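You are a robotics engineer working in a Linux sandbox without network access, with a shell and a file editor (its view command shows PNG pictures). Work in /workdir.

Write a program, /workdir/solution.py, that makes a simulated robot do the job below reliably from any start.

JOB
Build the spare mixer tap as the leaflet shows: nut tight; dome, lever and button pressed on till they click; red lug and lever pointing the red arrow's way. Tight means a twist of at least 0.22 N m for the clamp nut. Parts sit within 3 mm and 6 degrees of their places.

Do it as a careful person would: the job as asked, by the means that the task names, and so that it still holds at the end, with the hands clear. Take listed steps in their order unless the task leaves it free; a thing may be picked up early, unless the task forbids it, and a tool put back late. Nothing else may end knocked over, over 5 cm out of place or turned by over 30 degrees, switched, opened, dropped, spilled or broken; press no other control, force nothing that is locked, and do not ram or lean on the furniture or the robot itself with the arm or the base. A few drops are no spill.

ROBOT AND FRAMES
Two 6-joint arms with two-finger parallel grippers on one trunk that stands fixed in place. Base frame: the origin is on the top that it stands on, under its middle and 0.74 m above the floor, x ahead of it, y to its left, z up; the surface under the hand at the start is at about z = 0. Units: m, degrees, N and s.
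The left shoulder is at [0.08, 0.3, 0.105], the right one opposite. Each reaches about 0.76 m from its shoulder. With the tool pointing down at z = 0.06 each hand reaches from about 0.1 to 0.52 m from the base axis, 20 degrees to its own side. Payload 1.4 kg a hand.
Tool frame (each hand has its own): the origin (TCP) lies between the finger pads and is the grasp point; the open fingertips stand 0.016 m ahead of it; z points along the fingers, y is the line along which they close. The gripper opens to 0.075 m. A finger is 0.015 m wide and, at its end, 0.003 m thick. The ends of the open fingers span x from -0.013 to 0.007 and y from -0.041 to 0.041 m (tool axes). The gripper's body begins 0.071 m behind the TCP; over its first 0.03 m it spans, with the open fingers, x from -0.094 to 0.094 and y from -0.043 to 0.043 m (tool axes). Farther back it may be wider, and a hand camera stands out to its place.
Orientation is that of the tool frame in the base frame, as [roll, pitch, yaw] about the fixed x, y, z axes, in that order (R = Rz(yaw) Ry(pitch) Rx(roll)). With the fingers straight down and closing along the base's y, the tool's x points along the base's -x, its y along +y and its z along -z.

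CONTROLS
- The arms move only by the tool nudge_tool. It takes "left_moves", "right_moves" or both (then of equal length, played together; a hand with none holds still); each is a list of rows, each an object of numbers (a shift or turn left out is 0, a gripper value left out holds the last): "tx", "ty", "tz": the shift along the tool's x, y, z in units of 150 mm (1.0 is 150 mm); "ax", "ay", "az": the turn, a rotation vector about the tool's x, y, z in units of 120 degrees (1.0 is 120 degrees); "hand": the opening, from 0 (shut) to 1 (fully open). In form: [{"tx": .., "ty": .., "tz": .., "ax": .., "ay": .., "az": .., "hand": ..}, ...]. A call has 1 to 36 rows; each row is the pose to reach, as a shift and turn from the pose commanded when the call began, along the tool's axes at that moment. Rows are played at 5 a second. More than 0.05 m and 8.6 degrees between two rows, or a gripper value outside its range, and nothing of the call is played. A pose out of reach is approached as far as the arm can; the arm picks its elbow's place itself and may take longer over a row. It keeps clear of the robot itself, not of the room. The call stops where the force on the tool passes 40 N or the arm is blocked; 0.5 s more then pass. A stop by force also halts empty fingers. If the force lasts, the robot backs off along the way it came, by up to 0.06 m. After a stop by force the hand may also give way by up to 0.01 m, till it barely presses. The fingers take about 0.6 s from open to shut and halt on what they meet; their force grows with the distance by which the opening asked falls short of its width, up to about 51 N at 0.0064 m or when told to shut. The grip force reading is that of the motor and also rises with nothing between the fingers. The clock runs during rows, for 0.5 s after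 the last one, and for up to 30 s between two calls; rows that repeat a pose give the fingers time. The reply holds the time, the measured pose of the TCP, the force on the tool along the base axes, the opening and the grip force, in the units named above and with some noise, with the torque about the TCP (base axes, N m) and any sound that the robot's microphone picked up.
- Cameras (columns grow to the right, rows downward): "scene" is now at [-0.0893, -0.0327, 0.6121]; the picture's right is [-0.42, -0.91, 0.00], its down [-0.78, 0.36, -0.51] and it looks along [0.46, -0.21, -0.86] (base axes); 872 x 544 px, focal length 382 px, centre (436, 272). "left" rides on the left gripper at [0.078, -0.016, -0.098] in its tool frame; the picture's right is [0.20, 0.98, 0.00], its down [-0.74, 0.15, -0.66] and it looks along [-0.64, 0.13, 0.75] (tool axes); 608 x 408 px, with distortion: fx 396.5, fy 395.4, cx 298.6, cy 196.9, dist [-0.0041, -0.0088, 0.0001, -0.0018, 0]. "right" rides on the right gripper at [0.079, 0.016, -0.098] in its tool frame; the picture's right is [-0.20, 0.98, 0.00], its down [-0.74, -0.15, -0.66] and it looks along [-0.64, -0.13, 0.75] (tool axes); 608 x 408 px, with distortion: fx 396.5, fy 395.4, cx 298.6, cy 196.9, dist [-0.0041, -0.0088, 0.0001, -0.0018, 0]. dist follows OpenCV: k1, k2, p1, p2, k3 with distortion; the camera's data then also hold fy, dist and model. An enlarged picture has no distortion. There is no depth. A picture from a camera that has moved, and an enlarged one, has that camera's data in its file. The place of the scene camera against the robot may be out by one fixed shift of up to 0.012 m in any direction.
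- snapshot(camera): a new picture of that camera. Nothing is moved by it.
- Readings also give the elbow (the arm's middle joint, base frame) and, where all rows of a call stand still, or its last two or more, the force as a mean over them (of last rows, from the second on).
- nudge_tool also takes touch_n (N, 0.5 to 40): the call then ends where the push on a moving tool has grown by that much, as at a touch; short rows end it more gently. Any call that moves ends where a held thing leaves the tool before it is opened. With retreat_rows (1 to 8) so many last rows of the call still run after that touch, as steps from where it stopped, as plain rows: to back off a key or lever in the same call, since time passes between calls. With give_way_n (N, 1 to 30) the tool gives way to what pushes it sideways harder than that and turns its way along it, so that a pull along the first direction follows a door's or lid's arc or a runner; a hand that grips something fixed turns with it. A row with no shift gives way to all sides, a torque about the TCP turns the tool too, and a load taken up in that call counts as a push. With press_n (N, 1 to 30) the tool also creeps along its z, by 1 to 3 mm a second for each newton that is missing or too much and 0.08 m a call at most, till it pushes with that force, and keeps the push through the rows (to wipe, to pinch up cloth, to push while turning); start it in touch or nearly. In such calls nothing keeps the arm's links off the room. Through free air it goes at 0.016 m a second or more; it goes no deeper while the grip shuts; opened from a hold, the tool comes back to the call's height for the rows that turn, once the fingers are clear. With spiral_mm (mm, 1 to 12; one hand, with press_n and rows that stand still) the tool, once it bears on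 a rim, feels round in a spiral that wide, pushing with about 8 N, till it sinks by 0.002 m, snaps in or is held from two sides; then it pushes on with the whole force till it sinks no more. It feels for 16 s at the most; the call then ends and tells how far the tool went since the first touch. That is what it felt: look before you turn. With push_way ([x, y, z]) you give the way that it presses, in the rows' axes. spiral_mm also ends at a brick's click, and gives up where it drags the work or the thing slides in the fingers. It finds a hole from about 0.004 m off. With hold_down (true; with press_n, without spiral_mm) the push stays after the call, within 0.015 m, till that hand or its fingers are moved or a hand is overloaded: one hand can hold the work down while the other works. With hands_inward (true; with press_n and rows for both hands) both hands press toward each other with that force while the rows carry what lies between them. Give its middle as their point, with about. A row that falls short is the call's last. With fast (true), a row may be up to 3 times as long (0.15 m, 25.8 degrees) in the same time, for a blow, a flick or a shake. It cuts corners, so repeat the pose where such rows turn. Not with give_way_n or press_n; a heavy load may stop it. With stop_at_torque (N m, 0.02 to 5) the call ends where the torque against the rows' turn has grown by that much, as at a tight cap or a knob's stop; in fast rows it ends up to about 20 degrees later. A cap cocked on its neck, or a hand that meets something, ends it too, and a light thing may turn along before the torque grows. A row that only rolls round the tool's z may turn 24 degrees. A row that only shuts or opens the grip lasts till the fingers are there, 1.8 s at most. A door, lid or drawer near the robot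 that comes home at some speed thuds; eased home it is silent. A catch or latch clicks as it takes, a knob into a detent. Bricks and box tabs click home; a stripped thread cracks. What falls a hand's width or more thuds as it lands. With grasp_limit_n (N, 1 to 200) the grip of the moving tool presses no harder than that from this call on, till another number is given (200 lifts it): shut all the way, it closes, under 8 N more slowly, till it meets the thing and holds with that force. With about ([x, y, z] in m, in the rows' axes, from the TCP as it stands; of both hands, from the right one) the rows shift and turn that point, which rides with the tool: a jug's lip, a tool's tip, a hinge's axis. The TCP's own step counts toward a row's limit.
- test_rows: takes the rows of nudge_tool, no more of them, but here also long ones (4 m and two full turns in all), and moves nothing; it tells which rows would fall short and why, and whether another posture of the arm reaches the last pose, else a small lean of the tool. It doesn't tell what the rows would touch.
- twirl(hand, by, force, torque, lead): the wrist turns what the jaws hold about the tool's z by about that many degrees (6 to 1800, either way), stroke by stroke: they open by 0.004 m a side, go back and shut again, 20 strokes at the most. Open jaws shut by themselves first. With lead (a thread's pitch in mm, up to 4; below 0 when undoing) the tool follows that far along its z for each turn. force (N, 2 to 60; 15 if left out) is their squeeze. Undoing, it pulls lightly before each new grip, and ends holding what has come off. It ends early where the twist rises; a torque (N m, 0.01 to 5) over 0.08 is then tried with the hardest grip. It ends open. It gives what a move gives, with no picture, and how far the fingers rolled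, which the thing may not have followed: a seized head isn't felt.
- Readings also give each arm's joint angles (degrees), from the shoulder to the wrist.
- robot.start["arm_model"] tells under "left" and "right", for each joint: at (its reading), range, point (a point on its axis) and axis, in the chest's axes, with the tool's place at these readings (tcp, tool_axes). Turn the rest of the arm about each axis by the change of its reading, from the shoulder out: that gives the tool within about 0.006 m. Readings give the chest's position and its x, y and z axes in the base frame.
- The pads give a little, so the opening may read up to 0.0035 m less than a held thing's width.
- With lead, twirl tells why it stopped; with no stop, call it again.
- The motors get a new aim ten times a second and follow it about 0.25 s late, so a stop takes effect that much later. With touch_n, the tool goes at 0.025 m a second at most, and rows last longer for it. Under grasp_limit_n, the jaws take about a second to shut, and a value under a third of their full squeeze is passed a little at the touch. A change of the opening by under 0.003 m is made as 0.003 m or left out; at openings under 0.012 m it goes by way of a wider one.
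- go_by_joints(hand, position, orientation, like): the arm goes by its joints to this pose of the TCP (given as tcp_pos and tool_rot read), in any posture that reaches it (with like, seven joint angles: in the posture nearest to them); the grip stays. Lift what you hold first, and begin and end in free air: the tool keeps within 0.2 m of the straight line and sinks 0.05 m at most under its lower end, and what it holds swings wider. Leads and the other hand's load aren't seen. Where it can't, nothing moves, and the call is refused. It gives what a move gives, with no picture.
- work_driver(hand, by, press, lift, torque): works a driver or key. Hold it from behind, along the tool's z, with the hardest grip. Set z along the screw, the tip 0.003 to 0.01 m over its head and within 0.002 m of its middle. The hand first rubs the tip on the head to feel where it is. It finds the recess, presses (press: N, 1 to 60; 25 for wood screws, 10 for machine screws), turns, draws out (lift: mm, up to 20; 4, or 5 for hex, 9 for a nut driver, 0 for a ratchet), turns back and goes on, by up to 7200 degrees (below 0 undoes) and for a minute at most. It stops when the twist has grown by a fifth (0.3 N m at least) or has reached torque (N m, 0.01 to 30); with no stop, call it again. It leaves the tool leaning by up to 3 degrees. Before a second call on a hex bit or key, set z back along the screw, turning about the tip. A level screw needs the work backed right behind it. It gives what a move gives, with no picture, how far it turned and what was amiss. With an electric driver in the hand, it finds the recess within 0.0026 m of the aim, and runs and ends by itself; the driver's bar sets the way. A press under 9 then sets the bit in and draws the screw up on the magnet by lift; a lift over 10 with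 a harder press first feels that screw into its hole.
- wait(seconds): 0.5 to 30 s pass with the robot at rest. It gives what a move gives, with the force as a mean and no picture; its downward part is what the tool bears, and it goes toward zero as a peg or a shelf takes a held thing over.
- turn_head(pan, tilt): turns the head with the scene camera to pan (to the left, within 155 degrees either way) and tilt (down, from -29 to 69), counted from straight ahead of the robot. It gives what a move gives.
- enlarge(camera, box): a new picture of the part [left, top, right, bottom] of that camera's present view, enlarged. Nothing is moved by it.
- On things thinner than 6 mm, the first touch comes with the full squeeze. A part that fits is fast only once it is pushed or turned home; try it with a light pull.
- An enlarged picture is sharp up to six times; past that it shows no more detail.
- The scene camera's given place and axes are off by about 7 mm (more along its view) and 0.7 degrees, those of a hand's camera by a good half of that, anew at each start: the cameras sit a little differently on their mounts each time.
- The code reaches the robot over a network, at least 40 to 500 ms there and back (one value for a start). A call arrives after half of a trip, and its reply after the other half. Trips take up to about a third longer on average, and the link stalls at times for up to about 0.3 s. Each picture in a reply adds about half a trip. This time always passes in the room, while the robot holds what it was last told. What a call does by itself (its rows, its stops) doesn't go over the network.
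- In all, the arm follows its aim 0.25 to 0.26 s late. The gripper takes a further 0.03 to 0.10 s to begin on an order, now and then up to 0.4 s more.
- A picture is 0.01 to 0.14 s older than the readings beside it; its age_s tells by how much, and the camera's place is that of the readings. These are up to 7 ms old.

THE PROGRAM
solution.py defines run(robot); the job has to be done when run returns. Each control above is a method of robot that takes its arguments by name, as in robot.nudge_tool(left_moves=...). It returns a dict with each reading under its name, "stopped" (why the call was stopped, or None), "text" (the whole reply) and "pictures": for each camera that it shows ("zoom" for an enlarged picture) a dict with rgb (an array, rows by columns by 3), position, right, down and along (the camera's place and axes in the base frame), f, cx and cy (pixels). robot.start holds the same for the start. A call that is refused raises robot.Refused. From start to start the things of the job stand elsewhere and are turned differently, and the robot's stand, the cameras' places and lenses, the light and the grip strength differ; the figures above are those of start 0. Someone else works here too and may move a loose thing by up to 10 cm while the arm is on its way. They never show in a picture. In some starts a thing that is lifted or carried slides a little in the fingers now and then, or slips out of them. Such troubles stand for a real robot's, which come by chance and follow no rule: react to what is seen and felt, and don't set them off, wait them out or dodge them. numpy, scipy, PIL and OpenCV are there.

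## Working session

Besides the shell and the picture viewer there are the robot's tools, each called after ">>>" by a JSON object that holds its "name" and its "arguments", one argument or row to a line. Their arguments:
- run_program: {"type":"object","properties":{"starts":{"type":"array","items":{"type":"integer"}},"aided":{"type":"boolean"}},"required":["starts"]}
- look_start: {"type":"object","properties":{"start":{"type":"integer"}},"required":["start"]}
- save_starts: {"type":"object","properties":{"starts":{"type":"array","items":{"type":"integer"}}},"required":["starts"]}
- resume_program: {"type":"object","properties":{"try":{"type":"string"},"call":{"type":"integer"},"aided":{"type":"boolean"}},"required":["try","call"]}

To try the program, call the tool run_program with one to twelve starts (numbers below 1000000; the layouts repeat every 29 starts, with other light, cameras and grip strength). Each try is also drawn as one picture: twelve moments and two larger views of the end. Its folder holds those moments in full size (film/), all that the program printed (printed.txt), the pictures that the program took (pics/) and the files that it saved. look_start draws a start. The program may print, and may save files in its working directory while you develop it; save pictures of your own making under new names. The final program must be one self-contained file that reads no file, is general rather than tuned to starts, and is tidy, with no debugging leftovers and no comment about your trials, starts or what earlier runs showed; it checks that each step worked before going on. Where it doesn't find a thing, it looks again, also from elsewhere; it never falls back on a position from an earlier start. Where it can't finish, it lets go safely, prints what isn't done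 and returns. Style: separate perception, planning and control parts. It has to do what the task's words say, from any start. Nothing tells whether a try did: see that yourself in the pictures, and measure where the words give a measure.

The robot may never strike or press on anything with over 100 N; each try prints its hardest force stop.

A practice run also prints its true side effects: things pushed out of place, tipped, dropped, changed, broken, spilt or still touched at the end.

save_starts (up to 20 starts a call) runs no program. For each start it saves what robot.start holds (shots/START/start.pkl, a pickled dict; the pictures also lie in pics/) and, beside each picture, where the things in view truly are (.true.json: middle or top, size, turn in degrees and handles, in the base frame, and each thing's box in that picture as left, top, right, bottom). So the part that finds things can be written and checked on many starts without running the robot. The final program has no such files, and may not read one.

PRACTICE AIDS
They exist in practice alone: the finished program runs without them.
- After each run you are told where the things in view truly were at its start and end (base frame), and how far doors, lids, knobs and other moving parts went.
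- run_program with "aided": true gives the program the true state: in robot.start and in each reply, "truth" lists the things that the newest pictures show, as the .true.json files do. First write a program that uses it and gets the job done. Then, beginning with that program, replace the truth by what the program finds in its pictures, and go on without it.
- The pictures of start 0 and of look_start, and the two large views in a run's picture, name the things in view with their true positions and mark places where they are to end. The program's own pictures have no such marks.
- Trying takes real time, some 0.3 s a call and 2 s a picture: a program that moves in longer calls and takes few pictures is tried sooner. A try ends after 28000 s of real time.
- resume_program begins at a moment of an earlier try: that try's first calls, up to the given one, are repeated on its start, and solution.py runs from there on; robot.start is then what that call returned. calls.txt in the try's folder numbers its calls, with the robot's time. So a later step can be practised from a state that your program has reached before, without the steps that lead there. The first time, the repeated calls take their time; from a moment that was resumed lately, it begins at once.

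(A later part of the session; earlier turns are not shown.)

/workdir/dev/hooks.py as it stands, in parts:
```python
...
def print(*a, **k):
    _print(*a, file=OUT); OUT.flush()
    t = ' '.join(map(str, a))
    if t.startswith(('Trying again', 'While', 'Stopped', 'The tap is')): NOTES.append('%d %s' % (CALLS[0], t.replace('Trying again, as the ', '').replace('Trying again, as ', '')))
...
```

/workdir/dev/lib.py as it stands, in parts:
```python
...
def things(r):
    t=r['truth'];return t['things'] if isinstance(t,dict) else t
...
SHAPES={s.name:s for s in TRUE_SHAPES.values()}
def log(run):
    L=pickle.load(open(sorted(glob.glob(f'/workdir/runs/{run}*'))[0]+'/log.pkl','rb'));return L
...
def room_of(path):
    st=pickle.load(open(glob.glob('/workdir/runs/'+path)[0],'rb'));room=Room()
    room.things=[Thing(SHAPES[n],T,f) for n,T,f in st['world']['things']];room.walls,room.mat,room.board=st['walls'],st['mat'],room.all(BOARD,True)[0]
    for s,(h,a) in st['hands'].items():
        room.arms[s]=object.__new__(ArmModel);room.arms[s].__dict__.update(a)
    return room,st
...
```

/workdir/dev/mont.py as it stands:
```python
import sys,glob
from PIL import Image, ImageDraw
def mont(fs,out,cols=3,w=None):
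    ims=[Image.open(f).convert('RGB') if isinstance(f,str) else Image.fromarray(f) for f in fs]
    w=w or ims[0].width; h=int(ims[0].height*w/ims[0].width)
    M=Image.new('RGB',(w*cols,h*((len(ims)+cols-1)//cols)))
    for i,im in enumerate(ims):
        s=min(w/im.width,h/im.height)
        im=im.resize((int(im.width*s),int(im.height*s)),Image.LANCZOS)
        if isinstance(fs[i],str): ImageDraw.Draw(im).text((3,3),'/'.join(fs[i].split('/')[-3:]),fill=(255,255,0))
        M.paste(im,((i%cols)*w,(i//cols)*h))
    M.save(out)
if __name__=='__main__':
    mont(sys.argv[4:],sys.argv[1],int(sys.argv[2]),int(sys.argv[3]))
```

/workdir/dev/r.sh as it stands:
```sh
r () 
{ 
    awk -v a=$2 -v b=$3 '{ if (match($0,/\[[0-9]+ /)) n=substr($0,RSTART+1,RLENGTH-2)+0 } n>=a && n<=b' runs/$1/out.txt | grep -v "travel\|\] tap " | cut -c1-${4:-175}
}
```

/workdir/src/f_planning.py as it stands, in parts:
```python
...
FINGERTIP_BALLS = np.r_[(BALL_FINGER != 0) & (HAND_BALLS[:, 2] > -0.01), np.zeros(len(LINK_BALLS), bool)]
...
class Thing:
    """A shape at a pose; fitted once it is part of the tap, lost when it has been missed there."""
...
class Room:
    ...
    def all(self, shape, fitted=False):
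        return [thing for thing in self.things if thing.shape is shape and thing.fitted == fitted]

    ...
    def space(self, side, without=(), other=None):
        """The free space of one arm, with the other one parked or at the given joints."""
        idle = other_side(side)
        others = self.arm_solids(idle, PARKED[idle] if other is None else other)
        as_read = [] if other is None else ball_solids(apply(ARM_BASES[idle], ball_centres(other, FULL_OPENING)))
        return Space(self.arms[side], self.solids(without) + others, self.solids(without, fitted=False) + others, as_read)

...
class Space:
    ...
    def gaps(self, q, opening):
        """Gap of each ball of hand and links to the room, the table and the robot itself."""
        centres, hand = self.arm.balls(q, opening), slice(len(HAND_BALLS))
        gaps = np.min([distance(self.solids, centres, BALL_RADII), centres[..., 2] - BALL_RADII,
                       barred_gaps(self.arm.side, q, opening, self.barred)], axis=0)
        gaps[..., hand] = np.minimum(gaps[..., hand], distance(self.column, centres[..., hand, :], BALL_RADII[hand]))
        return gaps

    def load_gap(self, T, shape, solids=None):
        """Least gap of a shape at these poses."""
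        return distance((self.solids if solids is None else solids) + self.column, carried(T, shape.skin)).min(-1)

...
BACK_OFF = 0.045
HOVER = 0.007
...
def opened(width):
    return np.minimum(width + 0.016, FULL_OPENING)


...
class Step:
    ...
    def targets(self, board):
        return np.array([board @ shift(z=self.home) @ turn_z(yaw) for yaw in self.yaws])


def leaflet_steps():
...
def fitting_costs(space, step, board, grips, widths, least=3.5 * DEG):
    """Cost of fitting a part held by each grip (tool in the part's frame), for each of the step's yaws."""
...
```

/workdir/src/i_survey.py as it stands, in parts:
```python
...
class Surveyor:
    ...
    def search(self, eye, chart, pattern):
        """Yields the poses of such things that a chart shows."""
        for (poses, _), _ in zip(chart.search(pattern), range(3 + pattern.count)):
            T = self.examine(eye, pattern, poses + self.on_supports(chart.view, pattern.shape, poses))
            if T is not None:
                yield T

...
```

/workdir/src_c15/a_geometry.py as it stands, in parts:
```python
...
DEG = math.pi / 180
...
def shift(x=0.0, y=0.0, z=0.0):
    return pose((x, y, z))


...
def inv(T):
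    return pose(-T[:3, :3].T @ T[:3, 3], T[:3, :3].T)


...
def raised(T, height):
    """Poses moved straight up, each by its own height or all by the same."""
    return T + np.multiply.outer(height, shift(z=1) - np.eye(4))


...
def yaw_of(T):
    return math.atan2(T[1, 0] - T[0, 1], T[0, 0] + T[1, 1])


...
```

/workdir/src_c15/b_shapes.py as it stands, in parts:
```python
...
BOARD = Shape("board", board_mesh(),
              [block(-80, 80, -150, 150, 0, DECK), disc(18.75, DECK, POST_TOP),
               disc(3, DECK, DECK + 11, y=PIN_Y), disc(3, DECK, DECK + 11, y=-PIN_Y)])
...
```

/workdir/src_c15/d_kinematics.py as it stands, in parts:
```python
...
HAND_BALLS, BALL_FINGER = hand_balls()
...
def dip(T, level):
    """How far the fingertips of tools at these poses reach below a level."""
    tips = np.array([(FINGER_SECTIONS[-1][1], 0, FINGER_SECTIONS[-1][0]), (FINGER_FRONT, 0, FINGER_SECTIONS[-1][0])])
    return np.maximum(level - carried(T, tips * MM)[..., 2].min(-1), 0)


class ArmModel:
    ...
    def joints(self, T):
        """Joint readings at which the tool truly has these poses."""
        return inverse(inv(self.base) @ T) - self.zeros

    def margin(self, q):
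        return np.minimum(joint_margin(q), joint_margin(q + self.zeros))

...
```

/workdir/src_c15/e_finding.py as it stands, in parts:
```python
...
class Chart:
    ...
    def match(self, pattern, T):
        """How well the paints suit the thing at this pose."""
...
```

```bash
cd /workdir/dev; cat > t127.py <<'E'
from lib import *
import sys
def why(run,state,n,k):
    room,st=room_of(f'{run}/state_{state}*')
    step=leaflet_steps()[k]
    L=log(run)
    e=[e for e in L if e['n']>=n and 'world' in e and e['world']['loads']][0]
    side,(i,held)=list(e['world']['loads'].items())[0]
    room.things=[Thing(SHAPES[n],T,f) for n,T,f in e['world']['things']];room.board=room.all(BOARD,True)[0]
    thing=room.things[i];sp=room.space(side,[thing]);w=e['r'][side+'_opening'] if side+'_opening' in e['r'] else e['opening']
    print(run,e['n'],side,thing.shape.name,'lean %.1f'%(np.arccos(-held[2,2])/DEG),(inv(held)[:3,3]*1e3).round(1),w)
    c=fitting_costs(sp,step,room.board.T,inv(held)[None],np.array([w]),DEG)[0];print(' min',c.min())
    rise=step.entry+HOVER-step.home
    for T in step.targets(room.board.T):
        at=T@inv(held);low=raised(at,dip(at,step.home+.001))
        q=sp.arm.joints(np.array([low,raised(at,rise),raised(at,rise/2),low@shift(z=-BACK_OFF)]))
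        if np.isnan(q).any() or sp.arm.margin(q).min()<-5*DEG: continue
        gp=sp.gaps(q,np.array([opened(w),w,w,opened(w)]));g2=np.where(FINGERTIP_BALLS,gp+.0032,gp)
        print('  yaw',round(yaw_of(inv(room.board.T)@T)/DEG),'margin',(sp.arm.margin(q)/DEG).round(1),'gap',(g2.min(1)*1e3).round(1),g2.argmin(1),'load',round(1e3*float(sp.load_gap(T,step.shape,sp.loose))))
why('039_start127','084',93,1)
why('037_start106','08',97,1)
import glob,re
for run in ('039_start125','037_start106','038_start116'):
    txt=open(f'../runs/{run}/out.txt').read().split('\n')
    for j,l in enumerate(txt):
        m=re.match('Trying again, as the (spout|lever|button) cannot be fitted as',l)
        if m:
            n=int([re.search(r'\[(\d+) \d+s',x) for x in txt[:j] if re.search(r'\[(\d+) \d+s',x)][-1][1])
            print('\n'.join(x[:140] for x in txt[j-3:j]))
            why(run,'*'+m[1],n+1,{'spout':3,'lever':8,'button':9}[m[1]])
E
python t127.py; python -c "
from lib import *
print(np.c_[np.arange(len(HAND_BALLS)),HAND_BALLS*1e3,BALL_FINGER][BALL_FINGER==0].round())"
```

```text
039_start127 97 left deck plate lean 20.2 [ 0.   1.5 17.1] 0.0543
 min inf
  yaw 0 margin [40.  23.5 33.6 33.5] gap [ 1.1 14.5  8.8 17. ] [45  0 31 32] load 50
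037_start106 101 left deck plate lean 20.0 [ 0.   2.6 16.5] 0.0543
 min inf
  yaw 180 margin [32.7 12.6 23.3 24.5] gap [ 1.7 14.3  8.6 17. ] [45  0 31 32] load 50
[165 257s] TRI spout [0.77 0.73] 332 [ 0.06 -0.16  0.12  0.1   0.05  0.07] depth 4.90
[165 257s] tap 2 [-3.4   1.06  3.87  0.07 -0.07 -0.05] True
   [168 262s] settled miss [27.01  0.46 -0.35 -0.43 -9.51 -1.1 ] F [ 5.5 -2.8 -5.7] M [-0.29 -0.63  0.67] op 24.6 52.8
039_start125 174 right spout lean 64.2 [97.5  2.9 75.4] 0.0243
 min inf
  yaw 0 margin [24.1 24.1 24.1 22.2] gap [ 0.8 36.8 10.7 41.4] [65 66 66 65] load 50
  yaw 10 margin [21.9 10.2 18.5  6.5] gap [ 0.8 36.8 10.7 41.4] [65 66 66 65] load 50
  yaw -140 margin [28.1 28.2 28.1 20.4] gap [ 0.8 36.8 10.7 41.4] [65 66 66 65] load 50
  yaw -130 margin [23.5 35.1 30.7 28.7] gap [ 0.8 36.8 10.7 41.4] [65 66 66 65] load 50
  yaw -120 margin [19.9 34.9 27.1 22.5] gap [ 0.8 36.8 10.7 41.4] [65 66 66 65] load 50
  yaw -110 margin [18.1 32.9 25.1 18.6] gap [ 0.8 36.8 10.7 41.4] [65 66 66 65] load 50
  yaw -100 margin [17.4 32.  24.3 16.5] gap [ 0.8 36.8 10.7 41.4] [65 66 66 65] load 50
  yaw -90 margin [17.5 32.  24.4 15.7] gap [ 0.8 36.8 10.7 41.4] [65 66 66 65] load 50
  yaw -80 margin [18.3 32.7 25.1 16. ] gap [ 0.8 36.8 10.7 41.4] [65 66 66 65] load 50
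  yaw -70 margin [19.7 33.9 26.5 17.2] gap [ 0.8 36.8 10.7 41.4] [65 66 66 65] load 50
  yaw -60 margin [21.7 35.7 28.3 19.2] gap [ 0.8 36.8 10.7 41.4] [65 66 66 65] load 50
  yaw -50 margin [24.1 38.1 30.7 22.2] gap [ 0.8 36.8 10.7 41.4] [65 66 66 65] load 50
  yaw -40 margin [27.1 41.  33.6 26.1] gap [ 0.8 36.8 10.7 41.4] [65 66 66 65] load 50
  yaw -30 margin [30.6 42.1 37.2 31. ] gap [ 0.8 36.8 10.7 41.4] [65 66 66 65] load 50
  yaw -20 margin [34.9 34.8 34.9 30.2] gap [ 0.8 36.8 10.7 41.4] [65 66 66 65] load 50
  yaw -10 margin [28.7 28.6 28.7 25. ] gap [ 0.8 36.8 10.7 41.4] [65 66 66 65] load 50
[467 724s]   tapfit 0.73 72 [1.38 1.08 1.59 0.09 0.03 0.  ]
[467 724s] tap 1 [1.37 1.12 1.59 0.09 0.03 0.  ] True
   [468 727s] settled miss [0.45 0.39 0.19 0.07 0.21 0.1 ] F [-0.4  0.1 -1.6] M [ 0.   -0.03 -0.03] op 35.0 51.8
037_start106 473 left lever lean 22.1 [ 0.5 -0.2 22.8] 0.035
 min inf
  yaw 0 margin [10.5  4.1  7.4 -0.1] gap [ 9.4 20.6 14.6 44. ] [ 0  0  0 22] load 50
[483 840s] held 0.84 174 [ 0.77 -0.18 -1.71  0.27 -1.82 -0.55]
[483 840s]   tapfit 0.87 155 [ 2.14  0.91 -0.58  0.38  0.28  0.1 ]
[483 840s] tap 1 [ 1.96  1.16 -0.58  0.38  0.28  0.1 ] True
038_start116 487 left button lean 38.0 [-2.3  3.  14.9] 0.0157
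 min inf
[[  44.   -2.  -34.  -78.   12.    0.]
 [  45.   -2.    0.  -78.   12.    0.]
 [  46.   -2.   34.  -78.   12.    0.]
 [  47.  -23.  -34.  -78.   12.    0.]
 [  48.  -23.    0.  -78.   12.    0.]
 [  49.  -23.   34.  -78.   12.    0.]
 [  50.  -44.  -34.  -78.   12.    0.]
 [  51.  -44.    0.  -78.   12.    0.]
 [  52.  -44.   34.  -78.   12.    0.]
 [  53.  -65.  -34.  -78.   12.    0.]
 [  54.  -65.    0.  -78.   12.    0.]
 [  55.  -65.   34.  -78.   12.    0.]
 [  56.  -86.  -34.  -78.   12.    0.]
 [  57.  -86.    0.  -78.   12.    0.]
 [  58.  -86.   34.  -78.   12.    0.]
 [  59.  -44.    0. -105.   32.    0.]
 [  60.  -84.    0.  -98.   20.    0.]
 [  61.  -44.    0. -140.   32.    0.]
 [  62.    5.    0. -121.   10.    0.]
 [  63.   30.    0. -119.   13.    0.]
 [  64.   55.    0. -117.   16.    0.]
 [  65.   87.   14. -111.   23.    0.]
 [  66.   87.  -14. -111.   23.    0.]]
```

```bash
cd /workdir; . dev/r.sh; awk '{ if (match($0,/\[[0-9]+ /)) n=substr($0,RSTART+1,RLENGTH-2)+0 } n>=150 && n<=170' runs/039_start125/out.txt | cut -c1-160 | grep -v tapfit; for d in 039_start124 038_start118 038_start116 038_start113 037_start106; do echo $d; grep -m1 -B3 "out of reach" runs/$d/out.txt | cut -c1-200; done
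```

```text
   [152 241s] settled miss [23.91  0.96 -5.7  -0.31 -7.27  1.39] F [ 5.3 -2.2 -4.2] M [-0.21 -0.45  0.57] op 24.3 53.2
[152 241s] witness [-14.84  25.79 -19.16  83.55 -45.37 101.65]
   [153 247s] travel miss [ 0.37 -1.89  3.57 -0.08 -0.42 -0.28] F [-0.5  0.2 -0.2] M [ 0.    0.01 -0.01] op 75.0 0.0
[155 247s] held 0.80 256 [ 0.19 -1.01 -1.52 -0.06  8.14 -0.87]
[155 247s] TRI spout [0.82 0.75] 344 [-0.11 -0.22  0.11  0.97  0.16 -0.02] depth 6.00
[155 247s] tap 2 [-4.03  1.23  4.56  0.1  -0.13 -0.04] True
   [158 252s] settled miss [26.54 -0.59 -4.39 -0.47 -9.77  1.02] F [ 9.6 -1.8 -3.9] M [-0.21 -0.58  0.56] op 24.3 52.9
[160 252s] held 0.81 260 [ 2.2   0.53 -1.22 -1.82  6.47 -0.  ]
[160 252s] TRI spout [0.8  0.67] 336 [ 0.22 -0.62  0.33  0.23  0.2   0.26] depth 5.54
[160 252s] tap 2 [-3.67  1.15  4.17  0.04 -0.01 -0.01] True
   [163 257s] settled miss [26.2  -0.57 -3.67 -0.85 -9.84  0.07] F [ 5.3 -2.7 -5.5] M [-0.29 -0.63  0.67] op 24.6 53.1
[165 257s] held 0.76 245 [ 1.07  0.32 -1.63 -1.09  5.98 -0.34]
[165 257s] TRI spout [0.77 0.73] 332 [ 0.06 -0.16  0.12  0.1   0.05  0.07] depth 4.90
[165 257s] tap 2 [-3.4   1.06  3.87  0.07 -0.07 -0.05] True
   [168 262s] settled miss [27.01  0.46 -0.35 -0.43 -9.51 -1.1 ] F [ 5.5 -2.8 -5.7] M [-0.29 -0.63  0.67] op 24.6 52.8
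Trying again, as the spout cannot be fitted as it is held.
   [170 268s] travel miss [ 0.5   1.28 -0.62 -0.14  0.06 -0.01] F [ 1.  -0.7  0.5] M [-0.03  0.01  0.  ] op 75.0 0.1
039_start124
== [230 348s] bearing ring [ 175.08 -244.87   -0.03] left 0.6  None
   [232 355s] travel miss [ 0.41 -1.68  3.16 -0.3  -0.18  0.15] F [-0.3  0.7 -0.2] M [ 0.02  0.03 -0.02] op 65.5 0.1
[233 355s] front bearing ring 0.95 402 [ 172.41 -244.34    5.01] -0 0 [-2.68  0.52  5.05 -0.49  0.03  0.  ]
  [235 357.4] None left hand out of reach, approached as far as the arm can: row 1 (row 1: the arm would meet the other arm; short by 0.004 m and 0.0 degrees)
038_start118
== [400 797s] lever [  85.11 -146.36    0.08] left 1.7  None
   [402 806s] travel miss [-0.43  0.9   1.09 -0.12  0.14 -0.04] F [0.3 0.2 0.4] M [-0.02  0.04 -0.02] op 51.8 0.0
[403 806s] front lever 0.94 340 [  82.22 -152.6     2.06] 11 0 [-2.88 -6.23  1.98 -0.3   0.3  -0.72]
  [404 808.5] None left hand out of reach, approached as far as the arm can: row 4 (row 4: the arm would meet the robot's body; short by 0.008 m and 0.0 degrees)
038_start116
== [229 386s] bearing ring [ 134.52 -379.75   -0.11] right 2.5  None
   [230 392s] travel miss [ 1.54 -0.94 -0.43  0.14 -0.11  0.16] F [ 0.2 -0.1  0.9] M [-0.01 -0.01 -0.01] op 64.3 0.1
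[231 392s] front bearing ring 0.87 360 [ 132.26 -380.02    4.53] -0 0 [-2.26 -0.27  4.64 -0.14  0.09  0.  ]
  [232 393.6] None right hand out of reach, approached as far as the arm can: row 3 (row 3: the arm would meet the robot's body; short by 0.006 m and 0.0 degrees)
038_start113
[178 290s] tap 1 [-0.4  -0.04  0.36 -0.03  0.04  0.03] True
   [181 295s] settled miss [-0.03 -0.57  0.53  0.15 -0.01  0.01] F [ 1.4  0.6 -3. ] M [ 0.03 -0.01  0.  ] op 25.9 49.9
[181 295s] witness [-91.3  -23.54   6.18  83.55  26.38 -56.56]
  [182 299.6] None left hand out of reach, approached as far as the arm can: row 10 (row 10: the arm would meet the other arm; short by 0.015 m and 3.0 degrees)
037_start106
   [391 613s] travel miss [-1.46 -2.1  -0.68  0.08  0.   -0.05] F [-0.2  1.6  0.5] M [-0.02 -0.03 -0.01] op 66.2 0.1
[392 613s] front dome 0.67 239 [ 139.39 -192.12    4.91] -0 0 [-3.76  0.57  4.74 -0.02  0.38 -0.  ]
   [395 616s] settled miss [ 2.14 -1.27  3.   -0.42 -0.09  0.25] F [1.5 0.8 3.7] M [-0.05  0.15  0.04] op 66.0 0.1
  [397 618.1] None left hand out of reach, approached as far as the arm can: row 1 (row 1: the arm would meet the robot's body; short by 0.006 m and 0.0 degrees)
```

```bash
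cd /workdir; sed -n 1,251p src/g_control.py
```

```text
# ======================================================================================
# CONTROL: the robot's calls, and moving one hand along joint paths
# ======================================================================================

ROW_KEYS = ("tx", "ty", "tz", "ax", "ay", "az")
ROW_UNITS = np.array([0.15] * 3 + [120 * DEG] * 3)
ROW_SHIFT, ROW_TURN, ROWS_PER_CALL = 0.04, 7.2 * DEG, 24
FRICTION_LAG = np.array([0.15, 0.24, 0.22, 0.22, 0.22, 0.22]) * DEG


class Trouble(Exception):
    """A step did not work out."""


class Stopped(Trouble):
    """The robot ended a move early."""


class Missing(Trouble):
    """A thing is not where it was."""


class Awkward(Trouble):
    """A part lies badly in the fingers."""


class Rig:
    """The robot, with its newest readings and the number of clicks heard."""

    def __init__(self, robot):
        self.robot, self.readings, self.clicks, self.hands = robot, dict(robot.start), 0, []
        self.lenses = {name: View(picture) for name, picture in robot.start["pictures"].items()}

    def call(self, name, **arguments):
        try:
            reply = getattr(self.robot, name)(**arguments)
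        except self.robot.Refused as refusal:
            raise Trouble(f"{name} was refused: {refusal}")
        self.readings.update(reply)
        heard = reply["text"].partition("heard:")[2].partition("\n")[0]
        self.clicks += "snap" in heard or "click" in heard
        return reply

    def picture(self, camera, around=None):
        """A new view, enlarged round some points in the camera's frame if they are given."""
        if around is None:
            return View(self.call("snapshot", camera=camera)["pictures"][camera])
        lens = self.lenses[camera]
        size = np.array([lens.width, lens.height], float)
        uv = np.clip(lens.pixels(around.reshape(-1, 3)), 0, size)
        half = size / 2 * np.clip((np.ptp(uv, axis=0) / size).max(), 1 / 6, 1)
        middle = np.clip((uv.min(0) + uv.max(0)) / 2, half, size - half)
        box_ = [int(round(v)) for v in (*(middle - half), *(middle + half))]
        return View(self.call("enlarge", camera=camera, box=box_)["pictures"]["zoom"])


class Head:
    """The scene camera; errors tell how it truly sits against its told pose, at each pan and tilt."""

    def __init__(self, rig):
        self.rig, self.errors, self.angles = rig, {}, None
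        self.told = rig.lenses["scene"].told

    def camera(self):
        return self.told @ self.errors.get(self.angles, next(iter(self.errors.values()), np.eye(4)))

    def turn(self, pan, tilt):
        """Turns to these degrees, and gives the whole view."""
        if self.angles != (pan, tilt):
            self.rig.call("turn_head", pan=pan, tilt=tilt)
            self.angles = pan, tilt
        return self.picture()

    def picture(self, around=None):
        """A new view, enlarged round some points in the base frame."""
        view = self.rig.picture("scene", None if around is None else apply(inv(self.camera()), around))
        self.told = view.told
        view.T = self.camera()
        return view


class Hand:
    """Moves one arm. Joints are as the robot reads them; poses are true ones, by the arm's model.
    load is the thing in the fingers, held its pose in the tool's frame and width the opening when it was taken."""

    def __init__(self, rig, side):
        self.rig, self.side = rig, side
        self.arm = ArmModel(side, inv(self.read_pose()) @ rig.lenses[side].told)
        self.load = self.held = self.width = None
        self.resume()
        rig.hands.append(self)

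    def resume(self):
        """Takes the measured pose as the commanded one, as the robot does after a stop."""
        self.aim, self.goal, self.trim, self.push = self.read_pose(), self.q(), np.zeros(6), np.zeros(6)
        self.doubt = 2 * self.scatter()

    def scatter(self):
        """Covariance of the pose at which friction lets the tool come to rest."""
        J = jacobian(self.goal, np.zeros(3)) * FRICTION_LAG[:, None]
        return J.T @ J + np.diag([0.4 * MM] * 3 + [0.001] * 3) ** 2

    def check_aim(self):
        """The commanded pose is known only as a sum of rows; each miss in free air corrects it a little."""
        base, scatter = ARM_BASES[self.side], self.scatter()
        gain = self.doubt @ np.linalg.inv(self.doubt + scatter)
        miss = untwist(forward(self.q())[0] @ inv(forward(self.goal)[0]))
        self.aim = base @ twist(gain @ miss) @ inv(base) @ self.aim
        self.doubt += 0.04 * scatter - gain @ self.doubt

    def reading(self, name):
        return np.array(self.rig.readings[f"{self.side}_{name}"], float)

    def read_pose(self):
        return pose(self.reading("tcp_pos"),
                    Rotation.from_euler("xyz", self.reading("tool_rot"), degrees=True).as_matrix())

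    def q(self):
        return inverse(inv(ARM_BASES[self.side]) @ self.read_pose(), stretch=True)

    def tool(self):
        return self.arm.tool(self.q())

    def camera(self):
        return self.tool() @ self.arm.mount

    def part(self):
        return self.tool() @ self.held

    def landing(self, T, level):
        """The pose T of the held part, or as much above it as the fingertips would reach below a level."""
        return raised(T, dip(T @ inv(self.held), level))

    def parked(self):
        return np.abs(self.goal - PARKED[self.side]).max() < 3 * DEG

    def opening(self):
        return float(self.reading("opening"))

    def picture(self, around=None):
        """A new view from the hand's camera, enlarged round some points in the base frame."""
        view = self.rig.picture(self.side, None if around is None else apply(inv(self.camera()), around))
        view.T, view.fingers = self.camera(), [(fingers_at(self.opening()), inv(self.arm.mount))]
        return view

    def nudge(self, poses, opening=None, **options):
        """One call through commanded poses."""
        rows = [dict(zip(ROW_KEYS, map(float, untwist(inv(self.aim) @ T) / ROW_UNITS))) for T in poses]
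        if opening is not None:
            for row in rows:
                row["hand"] = float(np.clip(opening / FULL_OPENING, 0, 1))
        reply = self.rig.call("nudge_tool", **{f"{self.side}_moves": rows}, **options)
        self.aim, why = poses[-1], reply["stopped"] or ("out of reach" in reply["text"] and "out of reach")
        if why:
            for hand in self.rig.hands:
                hand.resume()
        if self.load is not None and self.opening() < self.width - min(0.004, self.width / 2):
            thing, self.load = self.load, None
            thing.T, thing.lost = self.part(), True
            raise Missing(f"the {thing.shape.name} slipped out of the fingers")
        if why:
            raise Stopped(f"the {self.side} arm was stopped: {why}")

    def command(self, q, push):
        """Joints to ask for so that the soft arm stands at q, bears its load and exerts the push
        (force and torque at the tool's origin, along the base's axes)."""
        if self.load is not None:
            lift = self.load.shape.weight * UP
            lever = self.arm.tool(q)[:3, :3] @ apply(self.held, self.load.shape.balance)
            push = push + np.r_[lift, np.cross(lever, lift)]
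        return q + self.trim + strain(q + self.arm.zeros, push)

    def follow(self, path, push=0.0, pace=1.0, hold=0, opening=None, rows=None, **options):
        """Glides through a dense path of joints while the push changes evenly to the one given."""
        if np.isnan(path).any():
            raise Trouble("a pose is out of reach")
        pushes = np.linspace(self.push, push + np.zeros(6), len(path) + 1)[1:]
        commands = []
        for q, step, wrench in zip(path, np.diff(path, axis=0, prepend=self.goal[None]), pushes):
            self.trim += (FRICTION_LAG * np.sign(step) - self.trim) * (1 - np.exp(-np.abs(step) / (0.5 * DEG)))
            commands.append(self.command(q, wrench))
        commands = np.clip(commands, np.minimum(JOINT_LOW, path), np.maximum(JOINT_HIGH, path))
        T = np.concatenate([[inv(ARM_BASES[self.side]) @ self.aim], forward(commands)[0]])
        commands = np.vstack([inverse(T[0], stretch=True), commands])
        turn = Rotation.from_matrix(T[1:, :3, :3] @ T[:-1, :3, :3].transpose(0, 2, 1)).magnitude()
        effort = np.maximum(np.linalg.norm(np.diff(T[:, :3, 3], axis=0), axis=1) / ROW_SHIFT, turn / ROW_TURN) / pace
        effort = np.r_[0, np.cumsum(effort + 1e-9)]
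        count = math.ceil(effort[-1] + 1.6) if effort[-1] > 0.4 else 1
        speeds = np.minimum(1, np.minimum(0.5 * (np.arange(count) + 1), 0.3 * (count - np.arange(count))))
        speeds = speeds if rows is None else np.ones(rows)
        marks = np.r_[np.cumsum(speeds) / speeds.sum(), np.ones(hold)] * effort[-1]
        poses = ARM_BASES[self.side] @ forward(np.array([np.interp(marks, effort, c) for c in commands.T]).T)[0]
        self.goal, self.push = path[-1], pushes[-1]
        for chunk in np.array_split(poses, math.ceil(len(poses) / ROWS_PER_CALL)):
            self.nudge(chunk, opening, **options)

    def overstretched(self):
        return (self.reading("joint angles")[3] - 90) * DEG < STRAIGHT_ELBOW

    def unlock_elbow(self):
        """An elbow that is bent the wrong way comes back through the stretch as the straight arm swings down."""
        bend, swing = np.array([0, -0.5, 1, -0.5, 0, 0]), np.array([0, -1, 0, 0, 0, 0])
        straight = self.q() + (STRAIGHT_ELBOW - self.q()[2]) * bend
        self.follow(joined(straight + np.array([0 * swing, 18 * swing, 3 * swing, 3 * swing + 20 * bend]) * DEG), pace=0.8)

    def through(self, corners, pace=1.0, opening=None):
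        """Moves the joints in straight lines from corner to corner, in free air; gently out of a stretch, where
        the elbow might bend the wrong way."""
        path = joined(corners)
        bent = np.argmax(path[:, 2] > -50 * DEG)
        if bent and path[0, 2] < -58 * DEG and not self.overstretched():
            self.follow(path[:bent + 1], pace=0.4, opening=opening)
            path = path[bent:]
        if self.overstretched():
            self.unlock_elbow()
            raise Stopped(f"the {self.side} elbow was bent the wrong way")
        self.follow(path, pace=pace, hold=1, opening=opening)
        self.check_aim()

    def line(self, *targets, **options):
        """Moves the tool along straight lines through true poses."""
        stops = [self.arm.tool(self.goal), *targets]
        poses = [moved(A, share * offset(A, B)) for A, B in zip(stops, targets) for share in np.linspace(0, 1, 12)]
        self.follow(self.arm.joints(np.array(poses)), **options)

    def miss(self, point=np.zeros(3)):
        """How far a point of the tool, and the tool's axes, are from where they should be."""
        return offset(self.tool() @ pose(point), self.arm.tool(self.goal) @ pose(point))

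    def settle(self, within, upright, point=FINGERTIP, tries=3):
        """Closes in on the goal in free air till a point of the tool is within a distance of it, level and upright."""
        for _ in range(tries):
            miss = self.miss(point)
            if max(norm(miss[:2]), 0.04 * norm(miss[3:])) < within and abs(miss[2]) < upright:
                break
            miss[2] *= abs(miss[2]) > upright / 2
            wanted = moved(self.tool() @ pose(point), miss) @ pose(-point)
            self.trim = np.clip(self.trim + np.nan_to_num(self.arm.joints(wanted) - self.q()), -1.5 * DEG, 1.5 * DEG)
            self.follow(self.goal[None], self.push, hold=1)

    def pressing(self, force, point, torque=(0, 0, 0)):
        """The push with which the hand exerts a force at a point, and a torque."""
        return np.r_[force, np.cross(point - self.arm.tool(self.goal)[:3, 3], force) + torque]

    def fingers(self, opening, squeeze=None):
        """Opens or shuts the grip where it is."""
        options = {} if squeeze is None else {"grasp_limit_n": squeeze}
        self.nudge([self.aim], opening, **options)
        return self.opening()
```

```bash
cd /workdir; awk '{ if (match($0,/\[[0-9]+ /)) n=substr($0,RSTART+1,RLENGTH-2)+0 } n>=138 && n<=151' runs/039_start125/out.txt | cut -c1-160 | grep -v tapfit; ls runs/039_start125/fit_1[456]*; cd dev; python - <<'E'
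from lib import *
import glob
fs=sorted(glob.glob('../runs/039_start125/fit_1[456]*'))
fs=[f for f in fs if 146<int(f.split('_')[-2])<161][:6]
mont([cv2.imread(f)[...,::-1] for f in fs],'/tmp/m.png',3,420)
E
```

```text
[138 218s] front spout 0.81 87 [ 474.24 -416.2    15.25] -86 1 [ 2.02 -0.    1.15 -1.02 -0.05 -0.34]
   [141 222s] settled miss [ 1.42 -0.09 -1.05  0.15 -0.35 -0.01] F [ 0.3 -0.5  0.5] M [-0.02  0.02 -0.01] op 42.6 0.1
   [144 225s] settled miss [ 0.2   0.87 -0.31  0.03  0.03 -0.03] F [-0.4  1.1  0.8] M [ 0.04 -0.03 -0.03] op 42.6 0.1
   [145 226s] fingers miss [ 0.42 -0.11 -0.22  0.04 -0.12 -0.1 ] F [ 0.3  0.4 -0.2] M [-0.02 -0.02 -0.08] op 25.0 53.5
   [148 236s] travel miss [27.08 -9.91 -7.08 -3.2  -7.11 -0.11] F [ 3.2 -1.9 -3.8] M [-0.34 -0.29  0.33] op 24.2 53.0
[149 236s] held 0.83 252 [-1.28 -0.75 -2.6   6.12  0.82 -0.57]
[149 236s] tap 1 [-0.08  0.05  0.23  0.03 -0.02 -0.04] True
runs/039_start125/fit_149_held.jpg
runs/039_start125/fit_155_held.jpg
runs/039_start125/fit_155_tri.jpg
runs/039_start125/fit_160_held.jpg
runs/039_start125/fit_160_tri.jpg
runs/039_start125/fit_165_held.jpg
runs/039_start125/fit_165_tri.jpg
```

View /tmp/m.png

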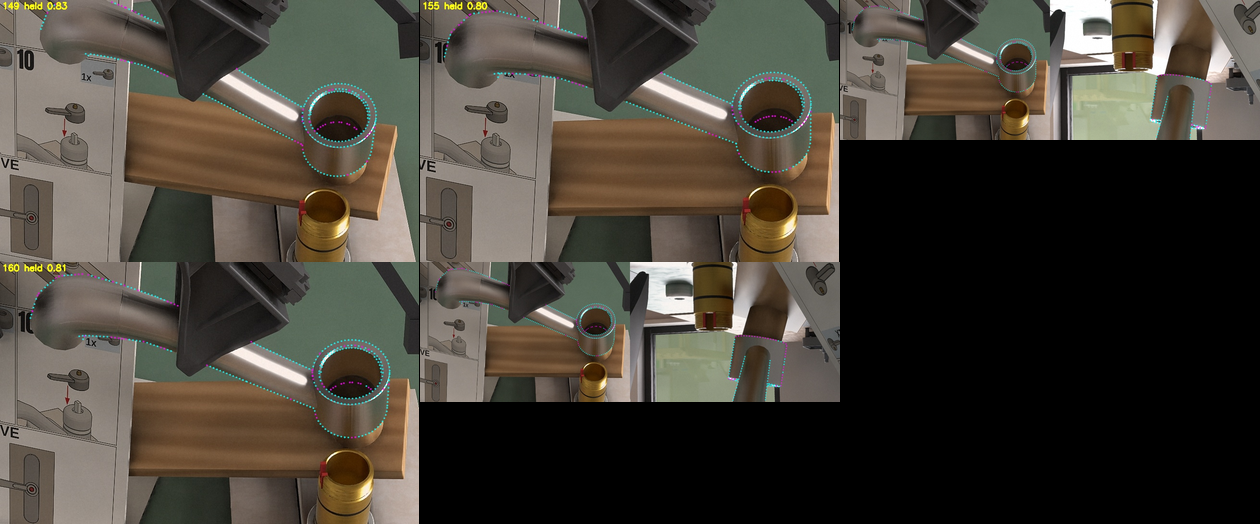

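View /workdir/runs/039_start125/film.png

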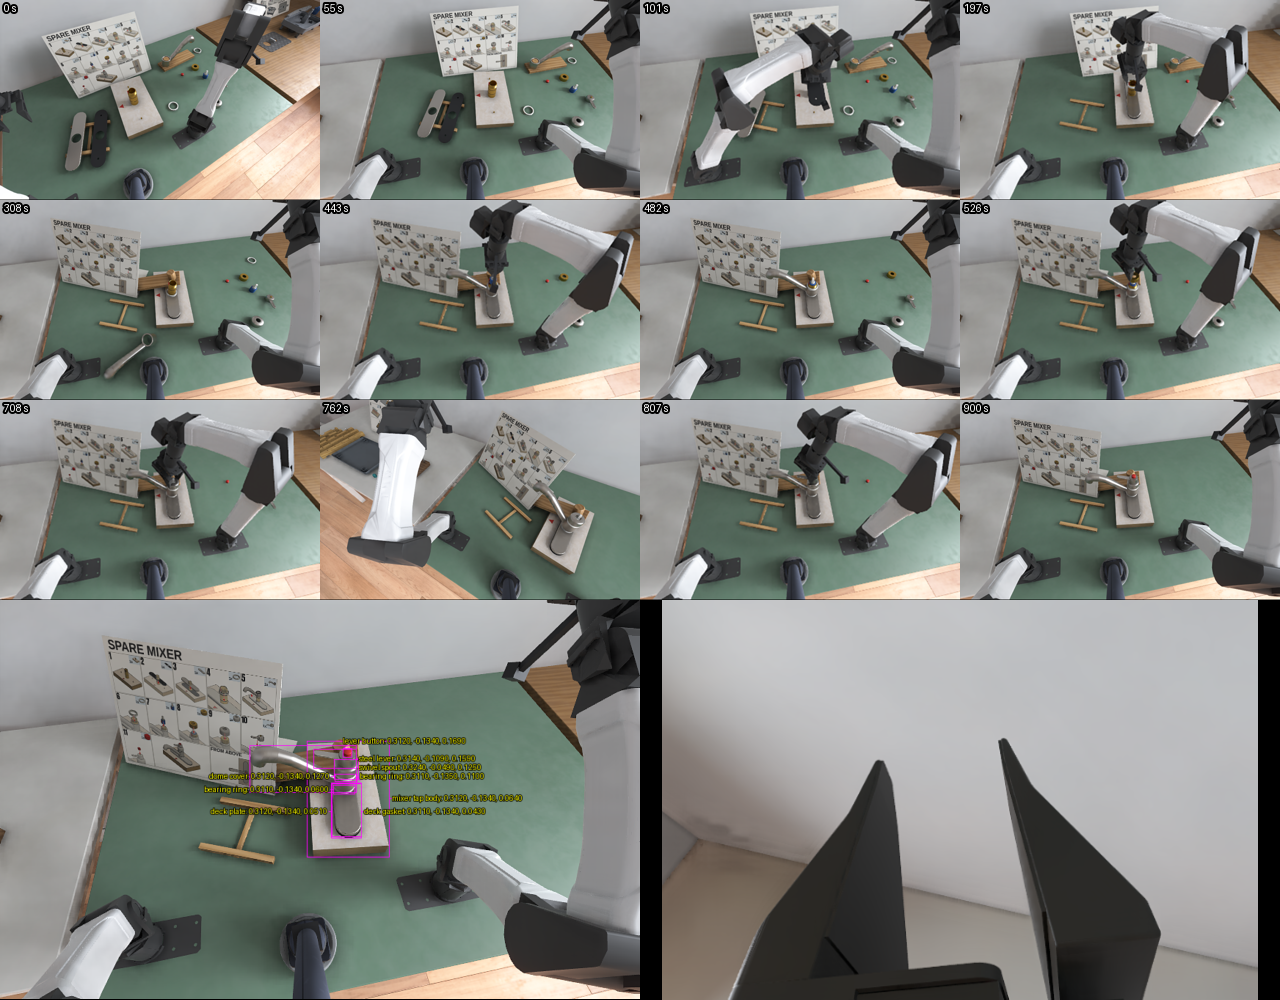

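```bash
cd /workdir; ls runs/039_start125 | grep -v fit_; awk '{ if (match($0,/\[[0-9]+ /)) n=substr($0,RSTART+1,RLENGTH-2)+0 } n>=169 && n<=205' runs/039_start125/out.txt | cut -c1-150 | grep -v "tapfit\|settled" | head -40; grep -h "front spout stand" runs/039_start125/out.txt | cut -c1-110
```

```text
calls.txt
film
film.png
log.pkl
out.txt
pics
printed.txt
solution.py
state_058_gasket.pkl
state_086_deck_plate.pkl
state_111_bearing_ring.pkl
state_135_spout.pkl
state_247_bearing_ring.pkl
state_276_cartridge.pkl
state_306_clamp_nut.pkl
state_363_tighten.pkl
state_414_dome.pkl
state_446_lever.pkl
state_518_button.pkl
   [170 268s] travel miss [ 0.5   1.28 -0.62 -0.14  0.06 -0.01] F [ 1.  -0.7  0.5] M [-0.03  0.01  0.  ] op 75.0 0.1
   [173 277s] travel miss [-9.24  3.08  8.89  1.07  1.4   0.66] F [ 0.3 -0.1 -2.7] M [ 0.05  0.01 -0.02] op 24.3 53.0
[174 277s] held 0.92 128 [-1.    0.32  4.9   2.57 -0.89  0.8 ]
   [175 279s] lower to 12.3 lag 3.9 miss [-6.27  3.32  6.82  1.13  0.85  0.07] F [ 0.1  0.6 -3.8] M [0.01 0.01 0.01] op 24.3 52.5
   [176 280s] bear [3.] at 12.3 lag 2.0 miss [-4.6   6.54  2.07  2.01  0.43  0.92] F [ 0.  -0.3 -2.4] M [-0.02 -0.01 -0.04] op 24.3 52.8
   [178 283s] fingers miss [-2.85  0.34 -1.64 -0.4   0.19  0.11] F [-0.2 -1.  -1. ] M [ 0.01 -0.05 -0.02] op 40.3 0.1
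   [181 291s] travel miss [ 2.28 -2.11 -4.89  0.99  0.83 -0.05] F [1.1 0.6 0.9] M [0.01 0.04 0.  ] op 40.3 0.0
[183 291s] front board 0.89 301 [ 305.85 -137.61   -0.03] 84 0 [-0.02 -0.02 -0.03 -0.01 -0.01 -0.  ]
[185 291s] front spout stand 0.06 23 [ 480.54 -431.96    7.77] -88 0 [  6.96 -14.59   7.77  -0.13  -0.11  -2.93]
   forget spout stand [ 473.58 -417.37    0.  ]
[186 291s] front spout 0.87 307 [117.81 -14.85  15.42] 121 30 [ 0.94 -3.13  1.15 -2.11 -0.08  0.34]
[187 291s] front spout stand 0.22 85 [324.46  21.67   3.98] -21 1 [10.45  7.44  3.98  0.13 -0.83  1.66]
[188 291s] front spout stand 0.10 40 [258.9   51.7   -2.71] -28 0 [-14.69  -1.8   -2.71  -0.1    0.11   1.61]
[189 291s] front spout stand 0.31 120 [385.76  80.41   1.39] 159 0 [ 0.77  6.65  1.39 -0.33 -0.27  1.25]
[190 291s] front spout stand 0.30 116 [358.81  10.85   1.7 ] 159 0 [ -5.18 -11.92   1.7   -0.24  -0.4    1.27]
[193 298s] board 0.83 300 [-1.5   4.85 -3.1  -0.01 -0.06  0.04]
[194 298s] front spout stand 0.21 78 [326.19  21.75   0.89] -21 1 [ 0.17 -1.48  0.89  0.05 -0.86  1.58]
[195 298s] front spout stand 0.11 43 [256.21  51.57  -2.88] -26 0 [-20.38  -4.93  -2.88   0.32  -0.36   4.1 ]
[196 298s] front spout stand 0.32 121 [384.72  77.52  -0.48] 159 0 [ 2.73  9.76 -0.48  0.23 -0.1   1.38]
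[197 298s] front spout stand 0.30 74 [285.35 119.    -1.68] 158 0 [-3.63  6.23 -1.68 -0.09 -0.23  0.47]
[200 303s] board 0.80 296 [ 5.79 -2.21  2.56  0.02  0.05 -0.05]
[201 303s] front spout stand 0.18 51 [312.36  -3.41  -0.85] -25 0 [ -4.66 -17.64  -0.85   0.24  -0.17  -2.11]
[202 303s] front spout stand 0.08 30 [395.64 -32.32  -3.17] 147 0 [-14.78  -3.82  -3.17  -0.17  -0.12  -2.74]
[203 303s] front spout stand 0.15 56 [355.17   2.42   2.79] 155 0 [ -8.82 -17.34   2.79  -0.07   0.07  -2.62]
[204 303s] front spout stand 0.28 107 [234.13 140.24  -0.14] -21 0 [-4.89  6.   -0.14 -0.37  0.09  1.37]
[10 12s] front spout stand 0.74 294 [ 467.27 -411.94    6.66] -86 1 [-3.73 -0.94  6.66  0.6   0.47  4.43]
[185 291s] front spout stand 0.06 23 [ 480.54 -431.96    7.77] -88 0 [  6.96 -14.59   7.77  -0.13  -0.11  -2.9
[187 291s] front spout stand 0.22 85 [324.46  21.67   3.98] -21 1 [10.45  7.44  3.98  0.13 -0.83  1.66]
[188 291s] front spout stand 0.10 40 [258.9   51.7   -2.71] -28 0 [-14.69  -1.8   -2.71  -0.1    0.11   1.61]
[189 291s] front spout stand 0.31 120 [385.76  80.41   1.39] 159 0 [ 0.77  6.65  1.39 -0.33 -0.27  1.25]
[190 291s] front spout stand 0.30 116 [358.81  10.85   1.7 ] 159 0 [ -5.18 -11.92   1.7   -0.24  -0.4    1.27]
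[194 298s] front spout stand 0.21 78 [326.19  21.75   0.89] -21 1 [ 0.17 -1.48  0.89  0.05 -0.86  1.58]
[195 298s] front spout stand 0.11 43 [256.21  51.57  -2.88] -26 0 [-20.38  -4.93  -2.88   0.32  -0.36   4.1 ]
[196 298s] front spout stand 0.32 121 [384.72  77.52  -0.48] 159 0 [ 2.73  9.76 -0.48  0.23 -0.1   1.38]
[197 298s] front spout stand 0.30 74 [285.35 119.    -1.68] 158 0 [-3.63  6.23 -1.68 -0.09 -0.23  0.47]
[201 303s] front spout stand 0.18 51 [312.36  -3.41  -0.85] -25 0 [ -4.66 -17.64  -0.85   0.24  -0.17  -2.11]
[202 303s] front spout stand 0.08 30 [395.64 -32.32  -3.17] 147 0 [-14.78  -3.82  -3.17  -0.17  -0.12  -2.74]
[203 303s] front spout stand 0.15 56 [355.17   2.42   2.79] 155 0 [ -8.82 -17.34   2.79  -0.07   0.07  -2.62]
[204 303s] front spout stand 0.28 107 [234.13 140.24  -0.14] -21 0 [-4.89  6.   -0.14 -0.37  0.09  1.37]
[319 480s] front spout stand 0.24 79 [363.49  25.65  -3.55] 159 0 [ -9.5  -15.12  -3.55  -0.32  -0.12   1.47]
[320 480s] front spout stand 0.24 79 [327.79  21.36  -2.22] -21 0 [13.77  4.12 -2.22 -0.28 -0.17  1.01]
[321 480s] front spout stand 0.22 87 [289.71 117.42   1.16] 159 0 [ 0.72  4.65  1.16 -0.38  0.18  1.3 ]
[322 480s] front spout stand 0.19 75 [123.44 102.2    2.79] -22 0 [  1.43 -14.03   2.79  -0.19  -0.12   0.94]
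[325 489s] front spout stand 0.30 105 [382.22  77.66  -7.27] 156 0 [ 0.23  9.89 -7.27  0.32  0.33 -1.09]
[326 489s] front spout stand 0.16 50 [475.79 -21.91   3.  ] 163 1 [ 6.48  5.54  3.    0.56 -0.3  -1.91]
[327 489s] front spout stand 0.09 35 [260.42  51.21  -5.86] -26 0 [-16.16  -5.29  -5.86   0.16   0.03   3.72]
[328 489s] front spout stand 0.33 133 [357.39   9.17   1.58] 159 0 [-3.6  -4.6   1.58  0.26 -0.05  1.2 ]
[331 494s] front spout stand 0.22 71 [323.73  15.75   1.1 ] -21 1 [ 9.72 -1.49  1.1  -0.08 -0.76  1.53]
[332 494s] front spout stand 0.29 110 [215.17  72.17  -5.02] -21 0 [-2.84 -8.06 -5.02 -0.14 -0.09  1.16]
[333 494s] front spout stand 0.30 112 [386.92  81.51   0.22] 159 1 [ 1.93  7.74  0.22 -0.36 -0.46  1.36]
[334 494s] front spout stand 0.08 29 [259.52  58.71  -2.79] -30 0 [-17.07  -0.79  -2.79  -0.4    0.14  -0.28]
[467 751s] front spout stand 0.32 119 [235.84 139.92  -3.33] -21 0 [-0.17 14.69 -3.33 -0.3   0.31  1.62]
[468 751s] front spout stand 0.24 80 [327.36  21.5   -1.26] -21 0 [13.35  4.27 -1.26 -0.13 -0.31  1.28]
[469 751s] front spout stand 0.22 88 [285.94 118.79   1.16] 159 0 [-3.05  6.02  1.16 -0.38  0.1   1.05]
[470 751s] front spout stand 0.30 121 [212.09  68.44  -0.78] -21 0 [-2.92 -5.79 -0.78 -0.46 -0.15  1.1 ]
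[473 757s] front spout stand 0.31 117 [384.72  77.49  -0.42] 159 0 [ 2.73  9.72 -0.42  0.1  -0.17  1.35]
[474 757s] front spout stand 0.10 35 [260.76  51.03  -6.08] -27 0 [-15.82  -5.47  -6.08   0.12  -0.14   2.65]
[475 757s] front spout stand 0.15 53 [324.62  22.76   2.36] -19 0 [ 7.93  9.31  2.36  0.2  -0.1  -4.05]
[476 757s] front spout stand 0.34 139 [356.9    8.93   2.69] 159 0 [-4.08 -4.84  2.69  0.19 -0.06  1.24]
[479 762s] front spout stand 0.16 45 [467.2  -45.73  -0.28] 155 0 [10.21 -2.5  -0.28  0.15 -0.18 -2.38]
[480 762s] front spout stand 0.21 75 [369.11   6.66   5.01] 159 0 [  5.12 -13.11   5.01   0.25   0.11   1.23]
[481 762s] front spout stand 0.28 103 [233.8  140.24   0.53] -21 0 [-5.21  6.01  0.53 -0.37  0.05  1.3 ]
[482 762s] front spout stand 0.08 31 [395.73  -8.59  -6.09] 149 0 [-14.69   7.91  -6.09  -0.     0.01  -1.31]
```

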